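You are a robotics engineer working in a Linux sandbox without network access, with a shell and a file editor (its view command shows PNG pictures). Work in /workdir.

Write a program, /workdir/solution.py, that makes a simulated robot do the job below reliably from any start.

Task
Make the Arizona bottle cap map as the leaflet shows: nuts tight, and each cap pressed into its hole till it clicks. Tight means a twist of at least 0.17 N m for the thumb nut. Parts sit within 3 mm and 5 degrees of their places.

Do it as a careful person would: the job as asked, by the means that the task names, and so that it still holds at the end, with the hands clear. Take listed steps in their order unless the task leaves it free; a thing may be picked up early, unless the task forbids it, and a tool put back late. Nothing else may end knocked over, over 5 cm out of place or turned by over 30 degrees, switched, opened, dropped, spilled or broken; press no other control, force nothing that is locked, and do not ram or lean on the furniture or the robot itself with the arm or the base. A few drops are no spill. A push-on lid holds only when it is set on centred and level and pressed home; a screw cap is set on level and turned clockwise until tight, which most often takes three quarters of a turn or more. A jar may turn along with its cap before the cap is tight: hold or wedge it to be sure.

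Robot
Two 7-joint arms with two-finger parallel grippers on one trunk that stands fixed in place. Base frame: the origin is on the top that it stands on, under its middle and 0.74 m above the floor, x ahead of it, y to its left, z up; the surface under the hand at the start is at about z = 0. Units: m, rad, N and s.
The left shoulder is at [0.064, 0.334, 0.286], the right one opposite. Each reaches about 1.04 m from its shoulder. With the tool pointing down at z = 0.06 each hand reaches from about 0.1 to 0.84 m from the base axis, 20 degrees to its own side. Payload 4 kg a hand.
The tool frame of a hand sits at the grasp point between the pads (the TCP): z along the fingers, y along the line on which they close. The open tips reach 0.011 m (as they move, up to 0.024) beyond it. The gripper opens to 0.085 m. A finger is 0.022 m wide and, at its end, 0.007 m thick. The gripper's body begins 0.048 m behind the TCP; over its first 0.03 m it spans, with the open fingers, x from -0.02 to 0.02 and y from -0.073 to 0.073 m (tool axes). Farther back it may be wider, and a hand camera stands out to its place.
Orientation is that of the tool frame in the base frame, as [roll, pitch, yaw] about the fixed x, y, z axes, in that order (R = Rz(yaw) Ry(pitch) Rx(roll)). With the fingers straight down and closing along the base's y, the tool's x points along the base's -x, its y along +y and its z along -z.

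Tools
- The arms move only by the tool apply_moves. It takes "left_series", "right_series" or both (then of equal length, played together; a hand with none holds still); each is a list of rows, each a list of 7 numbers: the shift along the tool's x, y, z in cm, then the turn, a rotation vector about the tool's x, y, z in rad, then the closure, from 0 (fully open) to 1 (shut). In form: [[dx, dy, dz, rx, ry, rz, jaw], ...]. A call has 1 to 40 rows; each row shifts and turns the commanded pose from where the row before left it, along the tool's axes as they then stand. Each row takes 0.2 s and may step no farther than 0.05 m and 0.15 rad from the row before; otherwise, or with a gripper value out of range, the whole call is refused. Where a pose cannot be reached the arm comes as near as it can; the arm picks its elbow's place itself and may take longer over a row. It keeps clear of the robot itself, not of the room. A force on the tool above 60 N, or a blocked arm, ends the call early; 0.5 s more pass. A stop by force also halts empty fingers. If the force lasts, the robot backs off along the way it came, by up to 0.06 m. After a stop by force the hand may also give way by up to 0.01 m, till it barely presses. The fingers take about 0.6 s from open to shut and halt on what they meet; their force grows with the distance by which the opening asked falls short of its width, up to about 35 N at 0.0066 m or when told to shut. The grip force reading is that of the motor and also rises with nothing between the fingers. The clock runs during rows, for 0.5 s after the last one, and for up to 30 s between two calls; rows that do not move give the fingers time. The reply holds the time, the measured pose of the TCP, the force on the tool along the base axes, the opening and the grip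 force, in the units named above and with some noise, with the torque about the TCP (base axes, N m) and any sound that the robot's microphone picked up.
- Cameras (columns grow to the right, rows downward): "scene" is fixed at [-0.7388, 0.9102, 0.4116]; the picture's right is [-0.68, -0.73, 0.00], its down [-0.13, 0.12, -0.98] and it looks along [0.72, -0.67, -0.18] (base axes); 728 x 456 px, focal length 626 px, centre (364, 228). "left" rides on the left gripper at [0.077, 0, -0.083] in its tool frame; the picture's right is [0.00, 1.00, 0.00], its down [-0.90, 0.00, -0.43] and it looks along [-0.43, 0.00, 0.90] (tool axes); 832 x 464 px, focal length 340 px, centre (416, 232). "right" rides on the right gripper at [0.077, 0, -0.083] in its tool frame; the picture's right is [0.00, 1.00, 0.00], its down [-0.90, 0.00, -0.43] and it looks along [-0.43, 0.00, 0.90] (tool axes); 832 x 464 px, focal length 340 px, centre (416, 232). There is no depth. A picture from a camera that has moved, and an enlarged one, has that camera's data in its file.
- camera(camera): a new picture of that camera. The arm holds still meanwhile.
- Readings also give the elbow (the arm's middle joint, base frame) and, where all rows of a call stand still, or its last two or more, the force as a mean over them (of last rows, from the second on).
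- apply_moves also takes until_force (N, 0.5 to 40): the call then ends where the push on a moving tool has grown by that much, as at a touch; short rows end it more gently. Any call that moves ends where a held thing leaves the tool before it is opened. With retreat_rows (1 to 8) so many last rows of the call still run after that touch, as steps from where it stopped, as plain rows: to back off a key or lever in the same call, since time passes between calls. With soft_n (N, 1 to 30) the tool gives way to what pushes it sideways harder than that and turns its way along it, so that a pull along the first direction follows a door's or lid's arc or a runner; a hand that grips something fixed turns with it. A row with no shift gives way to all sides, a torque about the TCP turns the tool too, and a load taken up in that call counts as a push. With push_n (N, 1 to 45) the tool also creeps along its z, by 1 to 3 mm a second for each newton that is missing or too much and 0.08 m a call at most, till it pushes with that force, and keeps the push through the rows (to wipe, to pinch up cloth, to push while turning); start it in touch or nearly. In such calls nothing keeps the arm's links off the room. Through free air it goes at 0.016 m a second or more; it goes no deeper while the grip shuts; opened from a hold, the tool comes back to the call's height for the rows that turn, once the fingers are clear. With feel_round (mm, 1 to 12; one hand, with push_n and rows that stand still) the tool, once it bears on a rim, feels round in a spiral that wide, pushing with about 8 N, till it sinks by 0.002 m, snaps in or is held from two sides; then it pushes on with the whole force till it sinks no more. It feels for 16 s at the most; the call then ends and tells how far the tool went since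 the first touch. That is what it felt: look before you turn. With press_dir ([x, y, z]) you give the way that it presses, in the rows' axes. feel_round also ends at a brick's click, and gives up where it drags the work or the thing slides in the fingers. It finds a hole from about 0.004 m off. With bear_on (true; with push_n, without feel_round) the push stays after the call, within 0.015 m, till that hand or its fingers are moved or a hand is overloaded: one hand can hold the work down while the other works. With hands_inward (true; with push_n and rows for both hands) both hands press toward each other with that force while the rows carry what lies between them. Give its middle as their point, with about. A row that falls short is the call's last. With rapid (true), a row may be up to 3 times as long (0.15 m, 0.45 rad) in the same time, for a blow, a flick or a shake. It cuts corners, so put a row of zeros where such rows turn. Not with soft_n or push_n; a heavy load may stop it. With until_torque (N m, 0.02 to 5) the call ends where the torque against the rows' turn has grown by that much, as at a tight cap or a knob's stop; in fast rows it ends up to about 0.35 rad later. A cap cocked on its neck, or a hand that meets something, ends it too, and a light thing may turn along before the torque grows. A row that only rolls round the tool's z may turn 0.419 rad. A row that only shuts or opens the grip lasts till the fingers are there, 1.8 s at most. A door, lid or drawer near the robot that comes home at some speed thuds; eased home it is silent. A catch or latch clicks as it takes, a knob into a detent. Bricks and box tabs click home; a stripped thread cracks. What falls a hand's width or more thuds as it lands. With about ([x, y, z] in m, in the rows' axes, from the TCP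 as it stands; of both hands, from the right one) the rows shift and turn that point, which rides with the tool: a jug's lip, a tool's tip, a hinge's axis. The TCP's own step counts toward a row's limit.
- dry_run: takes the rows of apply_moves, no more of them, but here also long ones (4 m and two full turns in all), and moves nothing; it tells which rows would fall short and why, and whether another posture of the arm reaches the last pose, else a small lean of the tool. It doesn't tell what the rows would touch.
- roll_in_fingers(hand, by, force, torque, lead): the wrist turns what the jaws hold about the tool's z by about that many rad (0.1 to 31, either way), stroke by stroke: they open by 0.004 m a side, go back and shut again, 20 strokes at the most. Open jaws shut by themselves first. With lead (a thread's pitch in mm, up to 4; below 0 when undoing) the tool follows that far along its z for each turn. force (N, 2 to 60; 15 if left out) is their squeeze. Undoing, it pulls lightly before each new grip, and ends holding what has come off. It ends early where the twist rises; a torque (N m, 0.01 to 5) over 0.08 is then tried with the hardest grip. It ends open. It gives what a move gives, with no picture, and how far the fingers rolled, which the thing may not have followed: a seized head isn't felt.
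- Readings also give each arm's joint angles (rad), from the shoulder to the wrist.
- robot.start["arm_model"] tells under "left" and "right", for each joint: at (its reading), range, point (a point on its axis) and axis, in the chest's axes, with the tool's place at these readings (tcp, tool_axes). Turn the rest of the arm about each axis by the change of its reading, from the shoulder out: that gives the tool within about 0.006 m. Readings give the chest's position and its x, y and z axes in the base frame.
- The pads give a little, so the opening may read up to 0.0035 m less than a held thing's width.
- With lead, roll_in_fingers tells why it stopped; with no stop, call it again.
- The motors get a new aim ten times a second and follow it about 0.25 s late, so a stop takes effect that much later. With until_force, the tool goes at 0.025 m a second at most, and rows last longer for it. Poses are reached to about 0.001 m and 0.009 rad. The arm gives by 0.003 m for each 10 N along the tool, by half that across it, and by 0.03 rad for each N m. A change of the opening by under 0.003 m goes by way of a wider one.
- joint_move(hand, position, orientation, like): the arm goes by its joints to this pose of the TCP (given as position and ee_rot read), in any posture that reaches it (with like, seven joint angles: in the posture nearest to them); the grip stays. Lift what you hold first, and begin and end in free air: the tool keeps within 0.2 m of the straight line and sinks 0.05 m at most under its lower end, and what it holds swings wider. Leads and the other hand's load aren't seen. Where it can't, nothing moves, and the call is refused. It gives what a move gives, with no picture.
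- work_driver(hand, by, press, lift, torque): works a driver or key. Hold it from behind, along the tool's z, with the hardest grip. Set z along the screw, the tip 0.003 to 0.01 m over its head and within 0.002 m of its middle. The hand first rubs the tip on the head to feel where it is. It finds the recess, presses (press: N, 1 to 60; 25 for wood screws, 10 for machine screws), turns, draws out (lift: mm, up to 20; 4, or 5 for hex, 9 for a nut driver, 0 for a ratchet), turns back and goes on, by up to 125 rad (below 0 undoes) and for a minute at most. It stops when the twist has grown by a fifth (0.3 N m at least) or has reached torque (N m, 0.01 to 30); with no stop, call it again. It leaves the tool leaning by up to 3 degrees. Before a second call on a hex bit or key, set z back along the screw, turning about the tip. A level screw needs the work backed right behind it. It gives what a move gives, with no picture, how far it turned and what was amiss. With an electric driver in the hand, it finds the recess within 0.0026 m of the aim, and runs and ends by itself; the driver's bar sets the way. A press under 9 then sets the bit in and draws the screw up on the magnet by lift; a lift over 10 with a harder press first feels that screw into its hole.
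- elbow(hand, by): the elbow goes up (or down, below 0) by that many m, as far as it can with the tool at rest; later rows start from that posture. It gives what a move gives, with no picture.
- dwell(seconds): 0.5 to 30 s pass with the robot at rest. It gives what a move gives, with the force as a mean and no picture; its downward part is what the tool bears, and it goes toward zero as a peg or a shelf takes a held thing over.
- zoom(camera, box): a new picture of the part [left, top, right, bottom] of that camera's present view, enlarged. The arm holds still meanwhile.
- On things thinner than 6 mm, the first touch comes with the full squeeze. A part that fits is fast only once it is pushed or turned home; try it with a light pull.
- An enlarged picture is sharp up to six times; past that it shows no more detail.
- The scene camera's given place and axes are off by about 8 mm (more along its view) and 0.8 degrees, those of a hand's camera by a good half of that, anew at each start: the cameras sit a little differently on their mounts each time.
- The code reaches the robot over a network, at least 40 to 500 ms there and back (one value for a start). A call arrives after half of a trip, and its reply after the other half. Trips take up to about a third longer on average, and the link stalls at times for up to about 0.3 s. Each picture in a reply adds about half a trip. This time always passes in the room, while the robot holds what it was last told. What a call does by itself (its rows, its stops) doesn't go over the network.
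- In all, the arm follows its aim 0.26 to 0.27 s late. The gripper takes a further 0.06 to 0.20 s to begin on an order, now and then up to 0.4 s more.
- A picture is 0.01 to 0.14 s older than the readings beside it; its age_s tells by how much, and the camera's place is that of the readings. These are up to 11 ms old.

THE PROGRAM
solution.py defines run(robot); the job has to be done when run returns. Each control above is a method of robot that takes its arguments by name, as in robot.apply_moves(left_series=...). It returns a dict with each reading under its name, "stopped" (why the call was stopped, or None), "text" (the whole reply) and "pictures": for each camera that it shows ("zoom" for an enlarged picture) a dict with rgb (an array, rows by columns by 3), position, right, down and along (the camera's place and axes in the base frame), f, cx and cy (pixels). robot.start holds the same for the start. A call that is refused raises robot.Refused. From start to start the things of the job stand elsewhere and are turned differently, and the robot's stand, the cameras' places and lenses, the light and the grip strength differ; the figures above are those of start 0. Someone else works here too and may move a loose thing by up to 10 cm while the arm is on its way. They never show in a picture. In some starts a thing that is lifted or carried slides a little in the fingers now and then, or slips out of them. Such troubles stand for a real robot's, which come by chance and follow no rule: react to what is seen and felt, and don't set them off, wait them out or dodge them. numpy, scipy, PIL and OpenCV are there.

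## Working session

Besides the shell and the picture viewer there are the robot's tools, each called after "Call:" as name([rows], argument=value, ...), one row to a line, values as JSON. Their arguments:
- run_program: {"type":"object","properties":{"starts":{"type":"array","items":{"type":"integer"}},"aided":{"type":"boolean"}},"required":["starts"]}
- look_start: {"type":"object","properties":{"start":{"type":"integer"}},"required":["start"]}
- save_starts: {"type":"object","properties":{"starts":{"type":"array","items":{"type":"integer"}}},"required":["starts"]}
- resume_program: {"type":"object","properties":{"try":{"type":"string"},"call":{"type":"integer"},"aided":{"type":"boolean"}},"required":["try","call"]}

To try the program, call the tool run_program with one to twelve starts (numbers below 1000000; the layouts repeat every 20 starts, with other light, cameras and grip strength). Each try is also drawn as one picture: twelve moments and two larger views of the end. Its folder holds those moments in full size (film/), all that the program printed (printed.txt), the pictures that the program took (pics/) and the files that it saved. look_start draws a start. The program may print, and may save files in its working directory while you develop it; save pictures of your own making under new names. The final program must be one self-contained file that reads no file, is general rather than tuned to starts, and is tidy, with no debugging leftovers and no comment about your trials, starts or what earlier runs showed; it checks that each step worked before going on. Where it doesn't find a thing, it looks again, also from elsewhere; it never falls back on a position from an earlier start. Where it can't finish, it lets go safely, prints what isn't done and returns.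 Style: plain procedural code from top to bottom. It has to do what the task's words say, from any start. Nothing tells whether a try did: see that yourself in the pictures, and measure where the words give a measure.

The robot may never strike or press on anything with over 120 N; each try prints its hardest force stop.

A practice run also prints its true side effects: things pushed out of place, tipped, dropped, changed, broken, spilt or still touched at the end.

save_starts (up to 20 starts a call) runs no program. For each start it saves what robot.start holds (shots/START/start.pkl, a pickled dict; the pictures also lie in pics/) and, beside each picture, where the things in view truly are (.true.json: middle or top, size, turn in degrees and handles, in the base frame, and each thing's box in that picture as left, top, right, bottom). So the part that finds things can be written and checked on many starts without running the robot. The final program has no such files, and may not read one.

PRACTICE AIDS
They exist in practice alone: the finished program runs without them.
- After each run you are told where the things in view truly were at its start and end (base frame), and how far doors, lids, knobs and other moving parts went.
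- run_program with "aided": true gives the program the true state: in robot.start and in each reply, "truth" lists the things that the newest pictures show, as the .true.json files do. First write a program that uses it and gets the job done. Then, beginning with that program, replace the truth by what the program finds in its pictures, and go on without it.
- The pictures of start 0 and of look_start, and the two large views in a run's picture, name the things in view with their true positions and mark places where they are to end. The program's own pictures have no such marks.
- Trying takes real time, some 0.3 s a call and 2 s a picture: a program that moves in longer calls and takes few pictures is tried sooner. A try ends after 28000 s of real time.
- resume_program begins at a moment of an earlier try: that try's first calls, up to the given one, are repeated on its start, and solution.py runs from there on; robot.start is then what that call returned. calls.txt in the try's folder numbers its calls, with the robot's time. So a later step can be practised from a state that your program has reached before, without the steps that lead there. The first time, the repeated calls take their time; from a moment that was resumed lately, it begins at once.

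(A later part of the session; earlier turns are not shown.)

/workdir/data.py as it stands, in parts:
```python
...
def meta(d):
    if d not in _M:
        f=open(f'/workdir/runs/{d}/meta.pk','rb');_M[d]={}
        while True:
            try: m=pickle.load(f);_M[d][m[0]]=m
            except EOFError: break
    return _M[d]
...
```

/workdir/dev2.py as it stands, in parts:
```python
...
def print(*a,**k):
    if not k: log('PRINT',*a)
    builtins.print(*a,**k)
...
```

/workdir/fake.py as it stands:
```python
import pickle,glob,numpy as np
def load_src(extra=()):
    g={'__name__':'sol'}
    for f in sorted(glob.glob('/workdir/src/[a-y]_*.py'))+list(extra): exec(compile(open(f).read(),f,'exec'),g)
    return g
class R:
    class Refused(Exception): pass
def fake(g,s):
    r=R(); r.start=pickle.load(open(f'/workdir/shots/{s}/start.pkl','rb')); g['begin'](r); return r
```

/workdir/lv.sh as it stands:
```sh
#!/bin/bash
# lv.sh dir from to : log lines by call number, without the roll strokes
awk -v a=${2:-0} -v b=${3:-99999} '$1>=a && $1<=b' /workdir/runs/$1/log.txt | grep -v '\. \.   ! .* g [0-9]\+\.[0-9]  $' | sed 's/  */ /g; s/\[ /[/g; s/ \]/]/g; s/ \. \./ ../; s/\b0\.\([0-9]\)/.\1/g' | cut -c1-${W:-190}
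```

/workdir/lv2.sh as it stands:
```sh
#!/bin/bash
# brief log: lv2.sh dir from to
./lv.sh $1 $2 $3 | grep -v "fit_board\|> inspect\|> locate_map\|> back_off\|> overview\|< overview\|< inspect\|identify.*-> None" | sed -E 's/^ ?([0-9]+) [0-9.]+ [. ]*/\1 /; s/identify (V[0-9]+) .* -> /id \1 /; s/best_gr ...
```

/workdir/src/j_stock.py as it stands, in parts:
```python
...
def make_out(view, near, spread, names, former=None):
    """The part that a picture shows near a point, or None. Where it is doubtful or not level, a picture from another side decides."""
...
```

```bash
cd /workdir; for s in 0 14 16 18 3 8 17 12 5 4 1; do echo -n "$s: "; grep -h "= touch" runs/039_start$s/log.txt | grep " 18 ->\| 30 ->" | awk '{printf "%s:%s ", $(NF-2), substr($NF,4)}'; echo; done; cat > /tmp/v.py <<'E'
from data import *
for d,c in(('039_start16',(.485,.113)),('039_start12',(.38,.037)),('039_start12',(.228,-.059))):
    last=None
    for n,m in sorted(meta(d).items()):
        for t in m[4] or []:
            if np.linalg.norm(np.subtract(t['centre'][:2],c))<.006 and 'cap' in t['name']:
                k=(t['centre'],t['tilt'])
                if k!=last: print(d,n,k,{a:b for a,b in t.items() if a not in('centre','tilt','box','size')})
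                last=k
E
./py /tmp/v.py; sed -n '/^72[89]/,/^73[89]/p' runs/039_start16/moves.txt | cut -c1-150
```

```text
0: 18:416 18:413 18:415 18:416 18:416 18:413 18:417 18:414 18:413 18:415 18:413 18:414 18:414 
14: 18:416 18:414 18:414 18:413 18:415 18:414 18:414 18:410 18:413 18:415 18:417 18:414 18:417 
16: 18:416 18:414 18:424 30:423 18:411 18:413 18:411 18:411 18:412 18:412 18:415 18:411 18:413 18:409 
18: 18:414 18:414 18:414 18:415 18:414 18:412 18:414 18:412 18:414 18:410 18:413 18:412 18:412 
3: 18:416 18:425 18:416 
8: 18:414 18:415 18:413 
17: 18:415 18:414 18:413 18:414 
12: 18:414 18:415 18:412 18:416 18:416 18:414 18:428 18:415 18:412 18:370 30:378 18:414 18:397 30:390 18:386 
5: 18:415 18:415 18:431 30:410 18:415 18:415 18:410 18:412 18:412 18:360 18:432 30:381 18:417 18:379 
4: 18:414 18:415 18:414 18:412 18:415 18:413 18:417 18:414 30:357 18:382 
1: 30:387 30:413 18:415 18:414 18:413 18:413 18:415 18:413 18:415 18:370 30:365 30:363 30:362 18:392 30:388 
039_start16 695 ([0.486, 0.114, 0.076], 0) {'name': 'yellow bottle cap', 'yaw': -16.0, 'foot_top_z': [0.073, 0.079]}
039_start16 699 ([0.486, 0.114, 0.057], 0) {'name': 'yellow bottle cap', 'yaw': -16.0, 'foot_top_z': [0.054, 0.06]}
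039_start16 710 ([0.487, 0.114, 0.04], 4) {'name': 'yellow bottle cap', 'yaw': -15.0, 'foot_top_z': [0.036, 0.045]}
039_start16 718 ([0.488, 0.113, 0.04], 10) {'name': 'yellow bottle cap', 'yaw': -15.0, 'foot_top_z': [0.033, 0.046]}
039_start16 734 ([0.485, 0.113, 0.04], 0) {'name': 'yellow bottle cap', 'yaw': -15.0, 'foot_top_z': [0.037, 0.043]}
039_start12 377 ([0.379, 0.036, 0.076], 0) {'name': 'red bottle cap', 'yaw': 76.0, 'foot_top_z': [0.073, 0.079]}
039_start12 386 ([0.38, 0.036, 0.057], 0) {'name': 'red bottle cap', 'yaw': 76.0, 'foot_top_z': [0.054, 0.061]}
039_start12 392 ([0.378, 0.032, 0.04], 12) {'name': 'red bottle cap', 'yaw': 77.0, 'foot_top_z': [0.033, 0.047]}
039_start12 404 ([0.381, 0.036, 0.04], 0) {'name': 'red bottle cap', 'yaw': 77.0, 'foot_top_z': [0.037, 0.043]}
039_start12 443 ([0.381, 0.037, 0.04], 0) {'name': 'red bottle cap', 'yaw': 77.0, 'foot_top_z': [0.037, 0.043]}
039_start12 509 ([0.38, 0.037, 0.04], 0) {'name': 'red bottle cap', 'yaw': 77.0, 'foot_top_z': [0.037, 0.043]}
039_start12 520 ([0.381, 0.037, 0.04], 0) {'name': 'red bottle cap', 'yaw': 77.0, 'foot_top_z': [0.037, 0.043]}
039_start12 532 ([0.38, 0.037, 0.04], 0) {'name': 'red bottle cap', 'yaw': 77.0, 'foot_top_z': [0.037, 0.043]}
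039_start12 644 ([0.381, 0.036, 0.04], 0) {'name': 'red bottle cap', 'yaw': 77.0, 'foot_top_z': [0.037, 0.043]}
039_start12 976 ([0.38, 0.035, 0.04], 0) {'name': 'red bottle cap', 'yaw': 77.0, 'foot_top_z': [0.037, 0.043]}
728 1188.7 a r 1 p [0.4957, 0.1116, 0.0748] F [-0.6, -0.7, 0.4] M [0.01, 0.01, -0.02] w 0.0000 g 24.0 j [0.79, 0.95, -0.01, 1.1, 0.01, 1.09, 0.78]  
729 1191.4 a r 13 p [0.4961, 0.1115, 0.0679] F [-0.4, -0.2, 0.1] M [-0.01, -0.04, 0.0] w 0.0000 g 24.1 j [0.78, 0.96, -0.01, 1.11, 0.01, 1.07, 0.78] s
730 1193.0 a r 5 p [0.4964, 0.1114, 0.0676] F [-1.3, -0.1, 4.4] M [0.04, -0.01, -0.01] w 0.0000 g 20.1 j [0.78, 0.96, -0.01, 1.11, 0.01, 1.07, 0.78]  
731 1194.5 a r 4 p [0.4945, 0.1113, 0.0673] F [1.1, 0.8, 2.0] M [0.05, -0.03, -0.04] w 0.0000 g 24.1 j [0.79, 0.96, -0.01, 1.12, 0.01, 1.06, 0.78]  
732 1195.8 a r 3 p [0.4931, 0.1114, 0.1067] F [-0.1, 0.0, -0.3] M [-0.01, -0.03, 0.02] w 0.0000 g 23.9 j [0.78, 0.91, -0.02, 1.08, 0.01, 1.15, 0.78]  
733 1197.0 a r 1 p [0.4931, 0.1113, 0.1062] F [0.9, 0.7, -0.4] M [-0.03, -0.02, -0.04] w 0.0346 g 0.0 j [0.78, 0.91, -0.02, 1.08, 0.01, 1.15, 0.78]  
735 1199.3 a r 1 p [0.4931, 0.1113, 0.1062] F [0.0, 0.2, 0.9] M [-0.03, -0.03, 0.0] w 0.0001 g 24.4 j [0.78, 0.91, -0.02, 1.08, 0.01, 1.15, 0.78]  
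736 1200.3 a r 2 p [0.4858, 0.1132, 0.075] F [0.0, -0.6, 0.2] M [0.02, 0.03, 0.0] w 0.0001 g 24.4 j [0.79, 0.94, -0.02, 1.13, 0.02, 1.08, 0.77]  
737 1201.2 a r 1 p [0.4858, 0.1131, 0.074] F [-0.5, -0.1, -0.4] M [-0.02, 0.01, -0.01] w 0.0001 g 24.5 j [0.79, 0.94, -0.02, 1.13, 0.02, 1.07, 0.77]  
738 1206.4 a r 23 p [0.4869, 0.1139, 0.0664] F [-4.8, -6.2, 23.9] M [-0.19, 0.13, -0.02] w 0.0001 g 20.3 j [0.8, 0.95, -0.02, 1.14, 0.02, 1.05, 0.77] 
```

```bash
cd /workdir; grep -n "no free way" runs/039_start5/log.txt | head -2; W=200 ./lv2.sh 039_start5 815 832 | tail -25; tail -8 runs/039_start5/moves.txt | cut -c1-190
```

```text
474: 817 1325.6 PRINT blue 9: no free way for the left arm
479: 819 1343.4 PRINT blue 9: no free way for the left arm
819 refit_held -> None held(blue [.0078 -.0001 .0229] ax [.646 -.001 .764])
819 plan_set_down [.2958 .1554 .039] -> plan(left 7.44 lean 74 side -15 [.1317 -.1688 .0352]) 
819 PRINT blue 9: no free way for the left arm
819 > set_down [.2958 .1554 .039]
820 refit_held -> None held(blue [.0079 -.0001 .0231] ax [.644 -0. .765])
820 plan_set_down [.2958 .1554 .039] -> plan(left 7.44 lean 74 side -15 [.1314 -.1687 .0352]) 
820 PRINT blue 9: no free way for the left arm
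820 > set_down [.2958 .1554 .039]
821 refit_held -> None held(blue [.0078 0. .0233] ax [.643 -.002 .766])
821 plan_set_down [.2958 .1554 .039] -> plan(left 7.43 lean 74 side -15 [.1313 -.1687 .0352]) 
821 PRINT blue 9: no free way for the left arm
821 > set_down [.2958 .1554 .039]
822 refit_held -> None held(blue [.0077 0. .0233] ax [.642 -.001 .767])
822 plan_set_down [.2958 .1554 .039] -> plan(left 7.43 lean 74 side -15 [.1313 -.1686 .0352]) 
822 PRINT blue 9: no free way for the left arm
822 GIVEUP blue 9 blue 9 went wrong too often
822 > set_down [.2958 .1554 .039]
823 refit_held -> None held(blue [.0076 -0. .0235] ax [.643 -.002 .766])
823 plan_set_down [.2958 .1554 .039] -> plan(left 7.42 lean 74 side -15 [.1312 -.1687 .0352]) 
823 PRINT Stopped: no free way for the left arm
823 > set_down [.33 0. .038]
824 refit_held -> None held(blue [.0076 0. .0235] ax [.642 -.002 .766])
824 plan_set_down [.33 0. .038] -> plan(left 6.81 lean 74 side -15 [.2362 -.2286 .0452]) 
832 PRINT The map is finished.
832 END real 1836 cpu 257
825 1448.9 j l 2 p [0.3671, -0.0963, 0.1] F [0.1, -0.2, -0.7] M [0.0, 0.03, 0.01] w 0.0314 g 8.5 j [1.37, 1.14, -0.25, 1.53, 1.33, 1.6, -1.84]  
826 1452.3 j l 2 p [0.2355, -0.2287, 0.1053] F [0.2, -0.4, 0.4] M [-0.01, 0.0, 0.03] w 0.0314 g 8.1 j [1.51, 1.16, -0.46, 1.64, 1.74, 1.66, -2.71]  
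827 1453.4 a l 2 p [0.2366, -0.2286, 0.0595] F [0.5, -0.3, 0.5] M [-0.02, 0.03, -0.01] w 0.0314 g 7.9 j [1.52, 1.26, -0.45, 1.6, 1.77, 1.66, -2.77]  
828 1456.3 a l 11 p [0.2374, -0.2287, 0.0429] F [-0.3, 0.2, -0.9] M [0.01, 0.0, 0.0] w 0.0314 g 8.3 j [1.52, 1.3, -0.44, 1.58, 1.78, 1.65, -2.78]  
829 1457.4 a l 1 p [0.2373, -0.2287, 0.0429] F [-0.5, 0.2, 0.6] M [-0.02, -0.05, 0.01] w 0.0421 g 0.0 j [1.52, 1.3, -0.44, 1.58, 1.78, 1.65, -2.78]  
830 1458.7 a l 3 p [0.2366, -0.2283, 0.103] F [0.7, -0.2, -0.4] M [-0.03, 0.04, -0.03] w 0.0418 g 0.1 j [1.51, 1.17, -0.46, 1.64, 1.74, 1.66, -2.71]  
831 1462.1 j l 2 p [0.4505, 0.219, 0.4109] F [0.1, -0.7, 0.4] M [-0.01, 0.01, -0.01] w 0.0418 g 0.1 j [0.71, 0.3, -0.2, 1.55, 0.86, 1.7, -2.71]  
832 1465.6 j l 2 p [0.2001, 0.3641, 0.5683] F [1.2, -0.1, 0.3] M [0.01, -0.01, 0.0] w 0.0418 g 0.1 j [-0.3, -0.6, 0.0, 1.45, -0.03, 1.8, -2.67]  
```

```bash
cd /workdir; cat > lv3.sh <<'E'
#!/bin/bash
# very brief log: lv3.sh dir from to
W=400 ./lv2.sh $1 $2 $3 | grep -v "identify\|seen_on_seat\|make_out.*-> None\|poise\|refit_held\|plan_put\|find_stud\|> lower_\|! . z .* g [0-9.]* *$\|> press_home\|> screw_down\|plan_roll\|fit_cutout \[\|fit_cutout V\|torque" | sed -E 's/make_out (V[0-9]+) .* -> /see /; s/look_at_cap [a-z]+ [0-9]+ -> /cap /; s/! . z .* \[.heard: (.*)\]/\1/; s/> drag [a-z]*\(.*\) /drag /; s/touch [a-z]+ \[[^]]*\] /touch /; s/plan\(//; s/plan_set_down \[[^]]*\] ->/down/; s/ ! . z .*LEFT.*//; s/PRINT .*slipped.*/SLIP/' | grep -v '^[0-9]* *$' | cut -c1-${W:-110} | tr '\n' '|' | sed 's/ *|/|/g; s/|\([0-9]* > fit_\)/\n\1/g'; echo
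E
chmod +x lv3.sh; ./lv3.sh 039_start1 230 1000
```

```text
234 touch 2 -> .0444|239 see red([.3401 .0457 .039][-.07 .15 .99] .35)|239 cap [red([.3401 .0457 .039][-.07 .15 .99] .35),[-.0004 .0021 0.]]|240 see red([.3403 .0473 .04] .27)|240 cap [red([.3403 .0473 .04] .27),[-.0005 .0001 0.]]|244 touch 30 -> .0413
245 > fit_cap red 4|245 grip left .04 lean 0 side -45 [.3012 -.2045 .0384] side)|253 pick True|276 see red([.3861 .0543 .04] .67)|276 cap [red([.3861 .0543 .04] .67),[.0006 -.0004 0.]]|279 snap'|279 touch 18 -> .0415
280 > fit_cap yellow 1|280 grip left .04 lean 0 side -30 [.4293 -.1424 .0384] side)|290 pick True|302 see yellow([.4232 .0864 .04] .66)|302 cap [yellow([.4232 .0864 .04] .66),[.0006 -.0002 0.]]|305 snap'|305 touch 18 -> .0414
306 > fit_cap white 6|306 grip left .03 lean 0 side -45 [.3011 -.0804 .0384] side)|321 pick True|321 INJECT drop white [.3086 -.0344 .0988]|322 SLIP
325 > fit_cap white 6|327 see white([.3201 -.0562 .0131] .68)|327 grip left 1.90 lean -23 side -75 [.3202 -.0565 .037] skirt)|341 pick True|359 see white([.332 .1003 .039] .73)|359 cap [white([.332 .1003 .039] .73),[.0009 -.0008 0.]]|362 snap'|362 touch 18 -> .0413
363 > fit_cap yellow 3|363 grip left .07 lean 0 side -15 [.4292 -.2045 .0384] side)|373 pick True|373 INJECT drop yellow [.4243 -.1814 .0983]|374 SLIP
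377 > fit_cap yellow 3|409 see yellow([.4631 -.1612 .0108][-.63 -.03 -.77] .31)|409 grip right .53 lean 0 side 60 [.3653 -.3286 .0384] side)|420 pick True|431 see yellow([.3794 .1058 .04] .55)|431 cap [yellow([.3794 .1058 .04] .55),[.0002 .0009 0.]]|435 snap'|435 touch 18 -> .0413
436 > fit_cap yellow 0|436 grip left 4.52 lean -40 side -178 [.457 -.1615 .0329] INDIRECT side)|450 pick True|450 > set_down [.4163 .1385 .039]|451 down left 4.58 lean 41 side 15 [.4948 -.2401 .0256])|451 INJECT drop yellow [.461 -.1699 .0934]|452 SLIP
455 > fit_cap yellow 0|459 see yellow([.4558 -.1606 .0131][-0. -0. -1.] .50)|459 grip right 5.64 lean -40 side -45 [.4615 -.1663 .036] INDIRECT side)|471 pick True|471 > set_down [.4156 .1384 .039]|472 down right 7.30 lean 74 side -90 [.1699 -.1359 .0352])|488 see yellow([.1591 -.1916 .0031][-0. -0. -1.] .52)|488 grip right 5.68 lean -40 side 90 [.1591 -.1835 .026] INDIRECT side)|501 pick True|501 > set_down [.4156 .1384 .039]|502 down right 6.82 lean 74 side -90 [.1551 -.1508 .0352])|511 see yellow([.1588 -.2047 .0031][-0. -0. -1.] .50)|511 grip right 5.77 lean -40 side 90 [.1588 -.1966 .026] INDIRECT side)|519 pick True|519 > set_down [.4156 .1384 .039]|520 down right 6.83 lean 74 side -90 [.155 -.1507 .0352])|530 see yellow([.1678 -.1996 .0031][-0. -0. -1.] .50)|530 grip right 5.95 lean -40 side 45 [.1735 -.1938 .026] INDIRECT side)|544 pick True|544 > set_down [.4156 .1384 .039]|545 down right 6.81 lean 74 side -90 [.1548 -.1502 .0352])|562 see yellow([.135 -.193 .0031][-0. -0. -1.] .51)|562 grip right 5.94 lean -40 side 60 [.1391 -.186 .026] INDIRECT side)|570 pick True|570 > set_down [.4156 .1384 .039]|571 down right 6.82 lean 74 side -90 [.1398 -.1656 .0352])|582 see yellow([.1426 -.1658 .0031] .47)|582 grip left 2.19 lean -23 side 180 [.1423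 -.1658 .027] skirt)|601 pick False|601 grip left 1.97 lean -23 side 165 [.1421 -.1661 .027] skirt)|614 pick False|614 grip left 2.25 lean -23 side 0 [.1417 -.166 .027] skirt)|629 pick True|650 see yellow([.4152 .1389 .039] .67)|650 cap [yellow([.4152 .1389 .039] .67),[.0005 -.0005 0.]]|655 snap'|655 touch 18 -> .0415
656 > fit_cap red 5|656 grip left .14 lean 0 side -135 [.3652 -.2045 .0384] side)|665 pick True|665 INJECT drop red [.3419 .003 .0989]|666 SLIP
669 > fit_cap red 5|675 see red([.3493 -.0339 .0031] .53)|675 grip left .16 lean 0 side 165 [.3652 -.2665 .0384] side)|687 pick True|697 see red([.3253 .1526 .039] .63)|697 cap [red([.3253 .1526 .039] .63),[-.0007 .0002 0.]]|701 snap'|701 touch 18 -> .0413
702 > fit_cap red 2|702 grip left 2.22 lean -23 side -75 [.3494 -.0342 .027] skirt)|711 pick True|719 INJECT offset [-.0141 -.0039 0.]|728 see red([.3577 .1533 .0411] .63)|728 cap [red([.3577 .1533 .0411] .63),[.0138 .0053 0.]]|728 drag [-.0065 -.0025 -0.] [.0138 .0053 0.]|733 touch 2 -> .0440|738 see red([.371 .1593 .04] .68)|738 cap [red([.371 .1593 .04] .68),[.0006 -.0007 0.]]|743 snap'|743 touch 18 -> .0415
744 > fit_cap blue 12|744 grip left .04 lean 0 side -120 [.3653 -.0804 .0384] side)|755 pick True|771 see blue([.2461 .0322 .039] .62)|771 cap [blue([.2461 .0322 .039] .62),[-.0007 -.001 0.]]|776 touch 18 -> .0370|779 see blue([.2456 .0329 .039] .64)|779 cap [blue([.2456 .0329 .039] .64),[-.0002 -.0018 0.]]|779 drag [.0009 .0069 -0.] [-.0002 -.0018 0.]|782 touch 2 -> .0428|787 see blue([.2454 .0324 .039] .64)|787 cap [blue([.2454 .0324 .039] .64),[0. -.0013 0.]]|791 touch 30 -> .0365|794 see blue([.2456 .0328 .039] .60)|794 cap [blue([.2456 .0328 .039] .60),[-.0001 -.0017 0.]]|794 drag [.0006 .007 -0.] [-.0001 -.0017 0.]|799 touch 2 -> .0426|804 see blue([.2454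 .0318 .04] .58)|804 cap [blue([.2454 .0318 .04] .58),[-0. -.0007 0.]]|810 touch 30 -> .0363|813 see blue([.2456 .0328 .039] .61)|813 cap [blue([.2456 .0328 .039] .61),[-.0002 -.0017 0.]]|813 drag [.0009 .0069 -0.] [-.0002 -.0017 0.]|819 touch 2 -> .0426|824 see blue([.2457 .0326 .039] .59)|824 cap [blue([.2457 .0326 .039] .59),[-.0003 -.0015 0.]]|832 snap'|832 touch 30 -> .0362
833 > fit_cap blue 10|833 grip left .04 lean 0 side -135 [.301 -.1425 .0384] side)|841 pick True|858 see blue([.2936 .0417 .039] .60)|858 cap [blue([.2936 .0417 .039] .60),[-.0005 -.0004 0.]]|869 touch 18 -> .0392|872 see blue([.2946 .0418 .039] .60)|872 cap [blue([.2946 .0418 .039] .60),[-.0015 -.0005 0.]]|872 drag [.0066 .0022 -0.] [-.0015 -.0005 0.]|880 touch 2 -> .0427|885 see blue([.2939 .0412 .04] .64)|885 cap [blue([.2939 .0412 .04] .64),[-.0008 .0001 0.]]|889 snap'|889 touch 30 -> .0388
890 > fit_cap blue 9|890 grip left .10 lean 0 side -135 [.3652 -.1425 .0384] side)|901 pick True|901 INJECT drop blue [.2998 .0537 .0976]|902 SLIP
905 > fit_cap blue 9|920 see blue([.3219 -.0312 .0031][-0. -0. -1.] .45)|920 grip right .27 lean 0 side -135 [.4294 -.2666 .0384] side)|921 CRASH Traceback (most recent call last):|921 END real 1890 cpu 197|
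```

```bash
cd /workdir; sed -i 's/| grep -v .^\[0-9\]\* \*\$./| grep -v "^[0-9]* *$" | grep -v "^[0-9]* cap \\|pick True\\|SLIP\\|touch 2 \\|snap.$"/' lv3.sh; ./lv3.sh 039_start2 170 1000 | sed 's/ side [-0-9]* / /g'| cut -c1-2600
```

```text
173 > fit_cap red 4|178 see red([.4424 -.0865 .015][-.05 -.81 .58] .54)|178 grip left .02 lean 0 [.3509 -.2552 .0384] side)|206 see red([.4307 -.0179 .039] .61)|216 touch 18 -> .0414
217 > fit_cap red 7|217 grip left .15 lean 0 [.415 -.2553 .0384] side)|245 INJECT offset [-.0111 -.0115 0.]|250 see red([.3741 -.0299 .0411] .55)|250 drag [-.0045 -.0054 -0.] [.0101 .0121 0.]|265 see red([.3834 -.02 .0428][.03 .11 .99] .43)|273 touch 18 -> .0427|276 see red([.3843 -.0188 .039] .56)|282 touch 30 -> .0404
283 > fit_cap yellow 1|283 grip left .07 lean 0 [.479 -.1932 .0384] side)|293 INJECT drop yellow [.4732 -.003 .0982]
297 > fit_cap yellow 1|329 see yellow([.5111 -.1373 .008][-1. -0. -.01] .32)|329 grip right .21 lean 0 [.4789 -.2552 .0384] side)|370 see yellow([.4734 .0054 .039] .56)|375 touch 18 -> .0412
376 > fit_cap yellow 3|376 grip right .14 lean 0 [.4149 -.379 .0384] side)|392 INJECT offset [-.0058 .0056 0.]|399 see yellow([.4362 .0332 .0375][.8 -.51 .32] .43)|399 PRINT yellow 4: the cap does not lie at its hole
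401 > fit_cap yellow 3|404 see yellow([.4364 .0331 .038][.8 -.51 .31] .49)|407 see yellow([.4361 .0331 .0374][.8 -.51 .32] .49)|407 grip right inf lean 0 [.4335 .0346 .0568] INDIRECT side)|407 > draw_clear yellow([.4361 .0331 .0374][.8 -.51 .32] .49)|407 drag [-.0042 .0027 -0.] [-.0217 .0125 0.]|422 see yellow([.4343 .0343 .0339][.65 -.44 .63] .34)|422 grip right inf lean 0 [.4323 .0357 .0523] INDIRECT side)|422 > draw_clear yellow([.4343 .0343 .0339][.65 -.44 .63] .34)|422 drag [-.0041 .0028 -0.] [-.0217 .0125 0.]|435 see yellow([.4326 .0363 .039][-0. -0. -1.] .33)|435 grip right 6.25 lean -40 [.4286 .0434 .0634] INDIRECT side)|440 see yellow([.432 .0363 .039][-0. -0. -1.] .35)|440 grip left 6.33 lean -40 [.4262 .0306 .0634] INDIRECT side)|453 pick False|453 grip left 6.28 lean -40 [.4299 .0285 .0634] INDIRECT side)|466 pick False|466 grip left 6.25 lean -40 [.432 .0282 .0634] INDIRECT side)|480 pick False|480 grip left 6.32 lean -40 [.432 .0282 .0634] INDIRECT side)|491 pick False|491 grip left 6.25 lean -40 [.432 .0282 .0634] INDIRECT side)|491 > draw_clear yellow([.432 .0363 .039][-0. -0. -1.] .35)|491 drag [-.0025 .0043 0.] [-.0125 .0217 0.]|504 see yellow([.4325 .0347 .0411][-0. -0. -1.] .28)|504 grip right inf lean 0 [.4325 .0347 .0646] INDIRECT side)|504 > draw_clear yellow([.4325 .0347 .0411][-0. -0. -1.] .28)|504 drag [-.005 0. 0.] [-.025 0. 0.]|516 see yellow([.4315 .0345 .039][-0. -0. -1.] .33)|516 grip right 6.40 lean -40 [.4245 .0385 .0634] INDIRECT side)|529 pick False|529 grip right 6.46 lean -40 [.4336 .0267 .0634] INDIRECT side)|542 pick False|542 grip right 6.35 lean -40 [.4295 .0423 .0634] INDIRECT side)|557 pick False|557 grip right 6.21 lean -40 [.4275 .0415 .0634] INDIRECT side)|569 pick False|569 grip right 6.40 lean -40 [.4245 .0385 .0634] INDIRECT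 side)|569 > draw_clear yellow([.4315 .0345 .039][-0. -0. -1.] .33)|569 drag [0. .005 0.] [0. .025 0.]|582 see yellow([.4312 .0337 .0321][-0. -0. -1.] .31)|582 grip right inf lean 0 [.4312 .0337 .0556] INDIRECT side)|582 > draw_clear yellow([.4312 .0337 .0321][-0. -0. -1.] .31)|582 drag [0. .005 0.] [0. .025 0.]|582 PRINT yellow 4: no hand can get above [.43 .04 .04]
584 > fit_cap yellow 3|587 see yellow([.4345 .0343 .0335][.6 -.38 .7] .44)|590 see yellow([.432 .0367 .039][-0. -0. -1.] .36)|590 grip right 6.23 lean -40 [.4299 .0445 .0634] INDIRECT side)|597 see yellow([.4331 .0364 .039][-0. -0. -1.] .34)|597 grip right 6.27 lean -40 [.431 .0442 .0634] INDIRECT side)|609 pick False|609 grip right 6.24 lean -40 [.431 .0442 .0634] INDIRECT side)|621 pick False|621 grip right 6.30 lean -40 [.4274 .0421 .0634] INDIRECT side)|631 pick False|631 grip right 6.27 lean -40 [.429 .0434 .0634] INDIRECT side)|642 pick False|642 grip right 6.26 lean -40 [.431 .0442 .0634] INDIRECT side)|642 > draw_clear yellow([.4331 .0364 .039][-0. -0. -1.] .34)|642 drag [-.0035 .0035 0.] [-.0177 .0177 0.]|663 see yellow([.505 .0771 .0331][-.86 .02 -.51] .29)|663 grip right 4.77 lean -30 [.5015 .0772 .0567] INDIRECT side)|673 pick False|673 grip right 4.76 lean -30 [.5031 .0777 .0573] INDIRECT side)|688 pick False|688 grip right 4.81 lean 0 [.5113 .0772 .0539] INDIRECT side)|697 see yellow([.4838 -.0401 .0437][.22 -.01 .97] .47)|697 grip right 1.07 lean 0 [.4831 -.04 .0625] side)|706 pick False|706 grip right 1.00 lean 8 [.4851 -.041 .0626] side)|716 pick False|716 grip right .97 lean 0 [.4838 -.0374 .064] side)|716 > draw_clear yellow([.4845 -.0375 .0437][.23 -.03 .97] .45)|716 drag [-.005 .0006 -0.] [.0065 -.0241 0.]|745 see yellow([.5219 .134 .0071][.96 -.01 .27] .41)|745 grip left 2.25 lean -40 [.5061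 -.1373 .0293] side)|763 see yellow([.2699 -.0475 .0298][-.03 -.93 -.36] .35)|763 grip right inf lean 0 [.27 -.0445 .0513] INDIRECT side)|763 > draw_clear yellow([.2699 -.0475 .0298][-.03 -.93 -.36] .35)|763 drag [-.0002 -.005 -0.] [-0. -.025 0.]|856 see yellow([.2323 .1558 .0213][.92 -.03 .38] .36)|856 grip left 2.41 lean -40 [.2375 .1556 .0428] side)|908 CRASH Traceback (most recent call last):|908 END real 2102 cpu 336|
```

```bash
cd /workdir; sed -i 's/| cut -c1-${W:-110}/| sed -E "s\/ side -?[0-9]+ \\[[^]]*\\]\/\/; s\/\\[-0. -0. -1.\\]\/DOWN\/; s\/> set_down.*\/\/; s\/> draw_clear.*\/CLEAR\/; s\/INDIRECT\/I\/; s\/([.][0-9]{3})[0-9]\/\\1\/g" | grep -v "^[0-9]* *$" | cut -c1-${W:-110}/' lv3.sh; ./lv3.sh 039_start3 30 1100 | cut -c1-1500; ./lv3.sh 039_start17 30 1100 | cut -c1-1500
```

```text
35 fit_mount left L7 -> True {'right': array([.001, .002, .005, .009, .003, -.007]), 'left': array([.000, .001|35 list_caps L13 -> None Counter({'blue': 5, 'red': 4, 'yellow': 3, 'white': 1})|36 see spacer([.306 -.188 .016] .50)|38 see nut([.261 -.318 .017] .66)|40 see spacer([.445 -.387 .006] .54)|42 see nut([.568 -.213 .009] .65)|45 see nut([.239 -.065 .007] .69)|47 see spacer([.515 -.412 .007] .55)|55 MODE all
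55 > fit_spacer spacer 1|55 grip left .28 lean 0 side)|63 INJECT drop spacer [.363 -.086 .102]
72 > fit_spacer spacer 1|81 see spacer([.309 -.114 .017][-.37 .93 0.] .47)|81 grip right .42 lean 0 side)|93 INJECT drop spacer [.447 -.082 .102]
102 > fit_spacer spacer 1|107 see spacer([.439 -.096 .018][-.25 -.97 -0.] .33)|107 grip right .31 lean 0 side)
126 > fit_spacer spacer 2|126 grip right 1.07 lean -30 side)|145 INJECT drop spacer [.258 .096 .102]
153 > fit_spacer spacer 2|230 see spacer([.264 .055 .028][-.32 .95 -0.] .42)|230 grip right .79 lean -40 side)|247 INJECT drop spacer [.259 .080 .106]
255 > fit_spacer spacer 2|260 see spacer([.299 .074 .029][-.34 .94 -.01] .47)|260 grip right .80 lean -40 side)|324 PRINT spacer 3: the spacer does not go onto its stud|326 down right 2.75 lean 37)
345 > fit_spacer spacer 2|345 grip right .23 lean 0 side)
363 > fit_spacer spacer 0|363 grip right 5.25 lean 0 I face)|374 down right 4.66 lean 0)|374 INJECT drop spacer [.357 .014 .108]
382 > fit_spacer spacer 0|412 see spacer([.387 -.024 .008][.22 .98 0.] .40)|412 grip left 5.21 lean -8 I side)|424 down left 3.39 lean 56)|435 see spacer([.333 .031 .026] .62)|435 grip left .25 lean 0 side)
457 > fit_cutout_on_studs cutout 0|457 > locate_cutout|466 plan_cutout -> left 1.06 lean 0)|466 > take_cutout left 1.06 lean 0)|476 INJECT drop cutout [.341 .282 .122]
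483 > fit_cutout_on_studs cutout 0|483 > locate_cutout|487 plan_cutout -> right .72 lean 0)|487 > take_cutout right .72 lean 0)|505 lower_cutout [.336 .12 -1.693] .038 .025 -> .000
508 > fit_nut nut 1|508 grip right .05 lean 0 side)|603 touch 3 -> .052
604 > fit_nut nut 2|604 grip right .32 lean 0 side)|614 INJECT drop nut [.238 -.008 .096]
618 > fit_nut nut 2|620 see nut([.241 -.053 .007] .67)|620 grip right .23 lean 0 side)|631 INJECT drop nut [.239 -.010 .094]
635 > fit_nut nut 2|637 see nut([.241 -.052 .007] .69)|637 grip right .23 lean 0 side)|721 touch 3 -> .052
722 > fit_nut nut 0|722 grip left .31 lean 0 side)|737 INJECT drop nut [.303 -.206 .101]
740 > fit_nut nut 0|743 see nut([.285 -.250 .017] .72)|743 grip left .02 lean 0 side)|828 touch 3 -> .052
829 > fit_cap red 4|829 grip left .08 lean 0 side)|839 INJECT drop red [.388 -.000 .098]
843 > fit_cap red 4|871 see red([.448 -.047 .009][-.03 -.53 -.85] .36)|871 grip left .03 lean 0 side)|890 INJECT offset [.011 .003 0.]|895 see red([.395 .050 .041] .57)|895 drag [.006 .002 -0.] [-.012 -.004 0.]|908 see red([.381 .045 .039] .64)|916 touch 18 -> .041
917 > fit_cap red 7|917 grip left .04 lean 0 side)|929 INJECT drop red [.341 -.037 .097]
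933 > fit_cap red 7|936 see red([.310 -.061 .013]DOWN .41)|936 grip left .26 lean 0 side)|953 INJECT offset [.005 .01 0.]|958 see red([.339 .061 .039] .54)|958 drag [.002 .006 -0.] [-.004 -.009 0.]|974 see red([.335 .053 .039] .41)|978 touch 18 -> .042
979 > fit_cap yellow 1|979 grip left .06 lean 0 side)|999 see yellow([.426 .067 .041] .45)|1005 touch 18 -> .041|1005 CRASH Traceback (most recent call last):|1005 END real 2248 cpu 175|
32 fit_mount left L6 -> True {'right': array([-.001 , -.001, -.008, -.003, .001, -.001]), 'left': array([-.001|32 list_caps L12 -> None Counter({'blue': 5, 'red': 4, 'yellow': 3, 'white': 1})|34 see nut([.359 -.473 .007] .76)|36 see nut([.244 -.272 .007] .66)|40 see spacer([.243 -.366 .007][1. .04 .03] .65)|45 see nut([.271 -.125 .017] .80)|46 see spacer([.195 -.131 .006] .55)|47 see spacer([.267 -.194 .006] .54)|54 MODE all
54 > fit_spacer spacer 0|54 grip left .27 lean 0 side)
75 > fit_spacer spacer 2|75 grip right .99 lean -30 side)|90 INJECT drop spacer [.363 -.047 .097]
99 > fit_spacer spacer 2|102 see spacer([.343 -.095 .006] .57)|102 grip right 1.08 lean -30 side)|119 INJECT drop spacer [.367 -.035 .096]
128 > fit_spacer spacer 2|135 see spacer([.413 -.058 .006] .44)|135 grip right 1.59 lean 8 side)
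160 > fit_spacer spacer 1|160 grip right inf lean 0 side)|160 CLEAR|160 drag [-.004 -.001 0.] [-.024 -.006 0.]|182 see spacer([.249 -.202 .010][-.73 -.09 .68] .46)|182 grip left 1.83 lean -15 side)|193 INJECT drop spacer [.245 -.146 .094]
201 > fit_spacer spacer 1|223 see spacer([.221 -.191 .006] .49)|223 grip left .86 lean 0 side)|234 INJECT drop spacer [.223 -.139 .090]
243 > fit_spacer spacer 1|247 see spacer([.223 -.164 .006] .56)|247 grip left .87 lean 0 side)
266 > fit_cutout_on_studs cutout 0|266 > locate_cutout|275 plan_cutout -> left .77 lean -0)|275 > take_cutout left .77 lean -0)|292 INJECT drop cutout [.377 .266 .120]
301 > fit_cutout_on_studs cutout 0|301 > locate_cutout|311 plan_cutout -> left .86 lean -0)|311 > take_cutout left .86 lean -0)|332 lower_cutout [.344 .070 1.709] .038 .025 -> -.000
335 > fit_nut nut 0|335 grip left .02 lean 0 side)|426 touch 3 -> .052
427 > fit_nut nut 2|427 grip left .08 lean 0 side)|436 INJECT drop nut [.400 .034 .107]
439 > fit_nut nut 2|444 see nut([.374 -.018 .045] .65)|444 grip left .02 lean 0 side)|524 touch 3 -> .052
525 > fit_nut nut 1|525 grip right .40 lean 0 side)|544 INJECT drop nut [.236 .121 .111]
547 > fit_nut nut 1|578 see nut([.252 .060 .045] .63)|578 grip right .03 lean 0 side)|589 INJECT drop nut [.234 .130 .127]
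592 > fit_nut nut 1|596 see nut([.242 .096 .037][.36 .34 .87] .45)|596 grip right inf lean 0 I side)|596 CLEAR|596 drag [-.003 -.003 -0.] [-.017 -.017 0.]|636 see nut([.224 .004 .028][.96 .13 .26] .39)|636 grip right inf lean 0 I side)|636 CLEAR|636 drag [-.005 -.000 -0.] [-.025 0. 0.]|680 see nut([.209 .1 .035][.95 .13 .29] .39)|680 grip left 4.56 lean -30 I side)|688 see nut([.243 .096 .039][.59 .26 .77] .61)|688 grip right inf lean 0 I side)|688 CLEAR|688 drag [-.004 -.002 -0.] [-.021 -.012 0.]|704 see nut([.242 .096 .027] .53)|704 grip right inf lean 0 side)|704 CLEAR|704 drag [.002 -.004 0.] [.012 -.021 0.]|704 PRINT nut 2: no hand can get above [.24 .09 .04]
706 > fit_nut nut 1|730 see nut([.242 .096 .027] .49)|730 grip right inf lean 0 side)|730 CLEAR|730 drag [-.004 -.002 0.] [-.021 -.012 0.]|730 PRINT nut 2: no hand can get above [.24 .09 .03]
732 > fit_nut nut 1|737 see nut([.242 .096 .027] .49)|737 grip right inf lean 0 side)|737 CLEAR|737 drag [-.005 0. 0.] [-.025 0. 0.]|737 PRINT nut 2: no hand can get above [.24 .1 .03]|737 GIVEUP nut 2 nut 2 went wrong too often
737 > fit_cap red 2|737 grip left .07 lean 0 side)|762 see red([.294 .023 .039] .50)|769 touch 18 -> .041
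770 > fit_cap red 5|770 grip left .07 lean 0 side)|793 see red([.340 .029 .039] .63)|797 touch 18 -> .041
798 > fit_cap yellow 0|798 grip left .11 lean 0 side)|828 see yellow([.249 .044 .039] .66)|831 touch 18 -> .041
832 > fit_cap yellow 3|832 grip right .21 lean 0 side)|845 pick False|845 grip right .04 lean 0 side)|863 INJECT drop yellow [.467 -.234 .097]
867 > fit_cap yellow 3|872 see yellow([.483 -.240 .020][.13 .52 .84] .45)|872 grip right .11 lean 0 side)|885 INJECT drop yellow [.392 -.307 .098]
889 > fit_cap yellow 3|893 see yellow([.400 -.344 .013] .63)|893 grip right .13 lean 0 side)|908 pick False|908 grip right .02 lean 0 side)|937 see yellow([.286 .075 .039] .62)|941 touch 18 -> .041
942 > fit_cap white 6|942 grip right .13 lean 0 side)|952 pick False|952 grip right .16 lean 0 side)|967 INJECT drop white [.335 .057 .098]
971 > fit_cap white 6|979 see white([.341 .009 .043][-.04 -.13 .99] .50)|979 grip right .93 lean 0 side)|988 pick False|988 grip right 1.02 lean 0 side)|997 pick False|997 grip right .96 lean 0 side)|1007 pick False|1007 grip right .93 lean 0 side)|1021 pick False|1021 grip right .91 lean 0 side)|1021 CLEAR|1021 drag [.002 -.004 0.] [.012 -.021 0.]|1039 see white([.339 .008 .043][-.08 -.1 .99] .45)|1039 grip right .94 lean 0 side)|1052 pick False|1052 grip right 1.08 lean 0 side)|1064 pick False|1064 grip left 1.35 lean 0 side)|1073 pick False|1073 grip right 1.62 lean 0 side)|1076 CRASH Traceback (most recent call last):|1076 END real 2212 cpu 218|
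```

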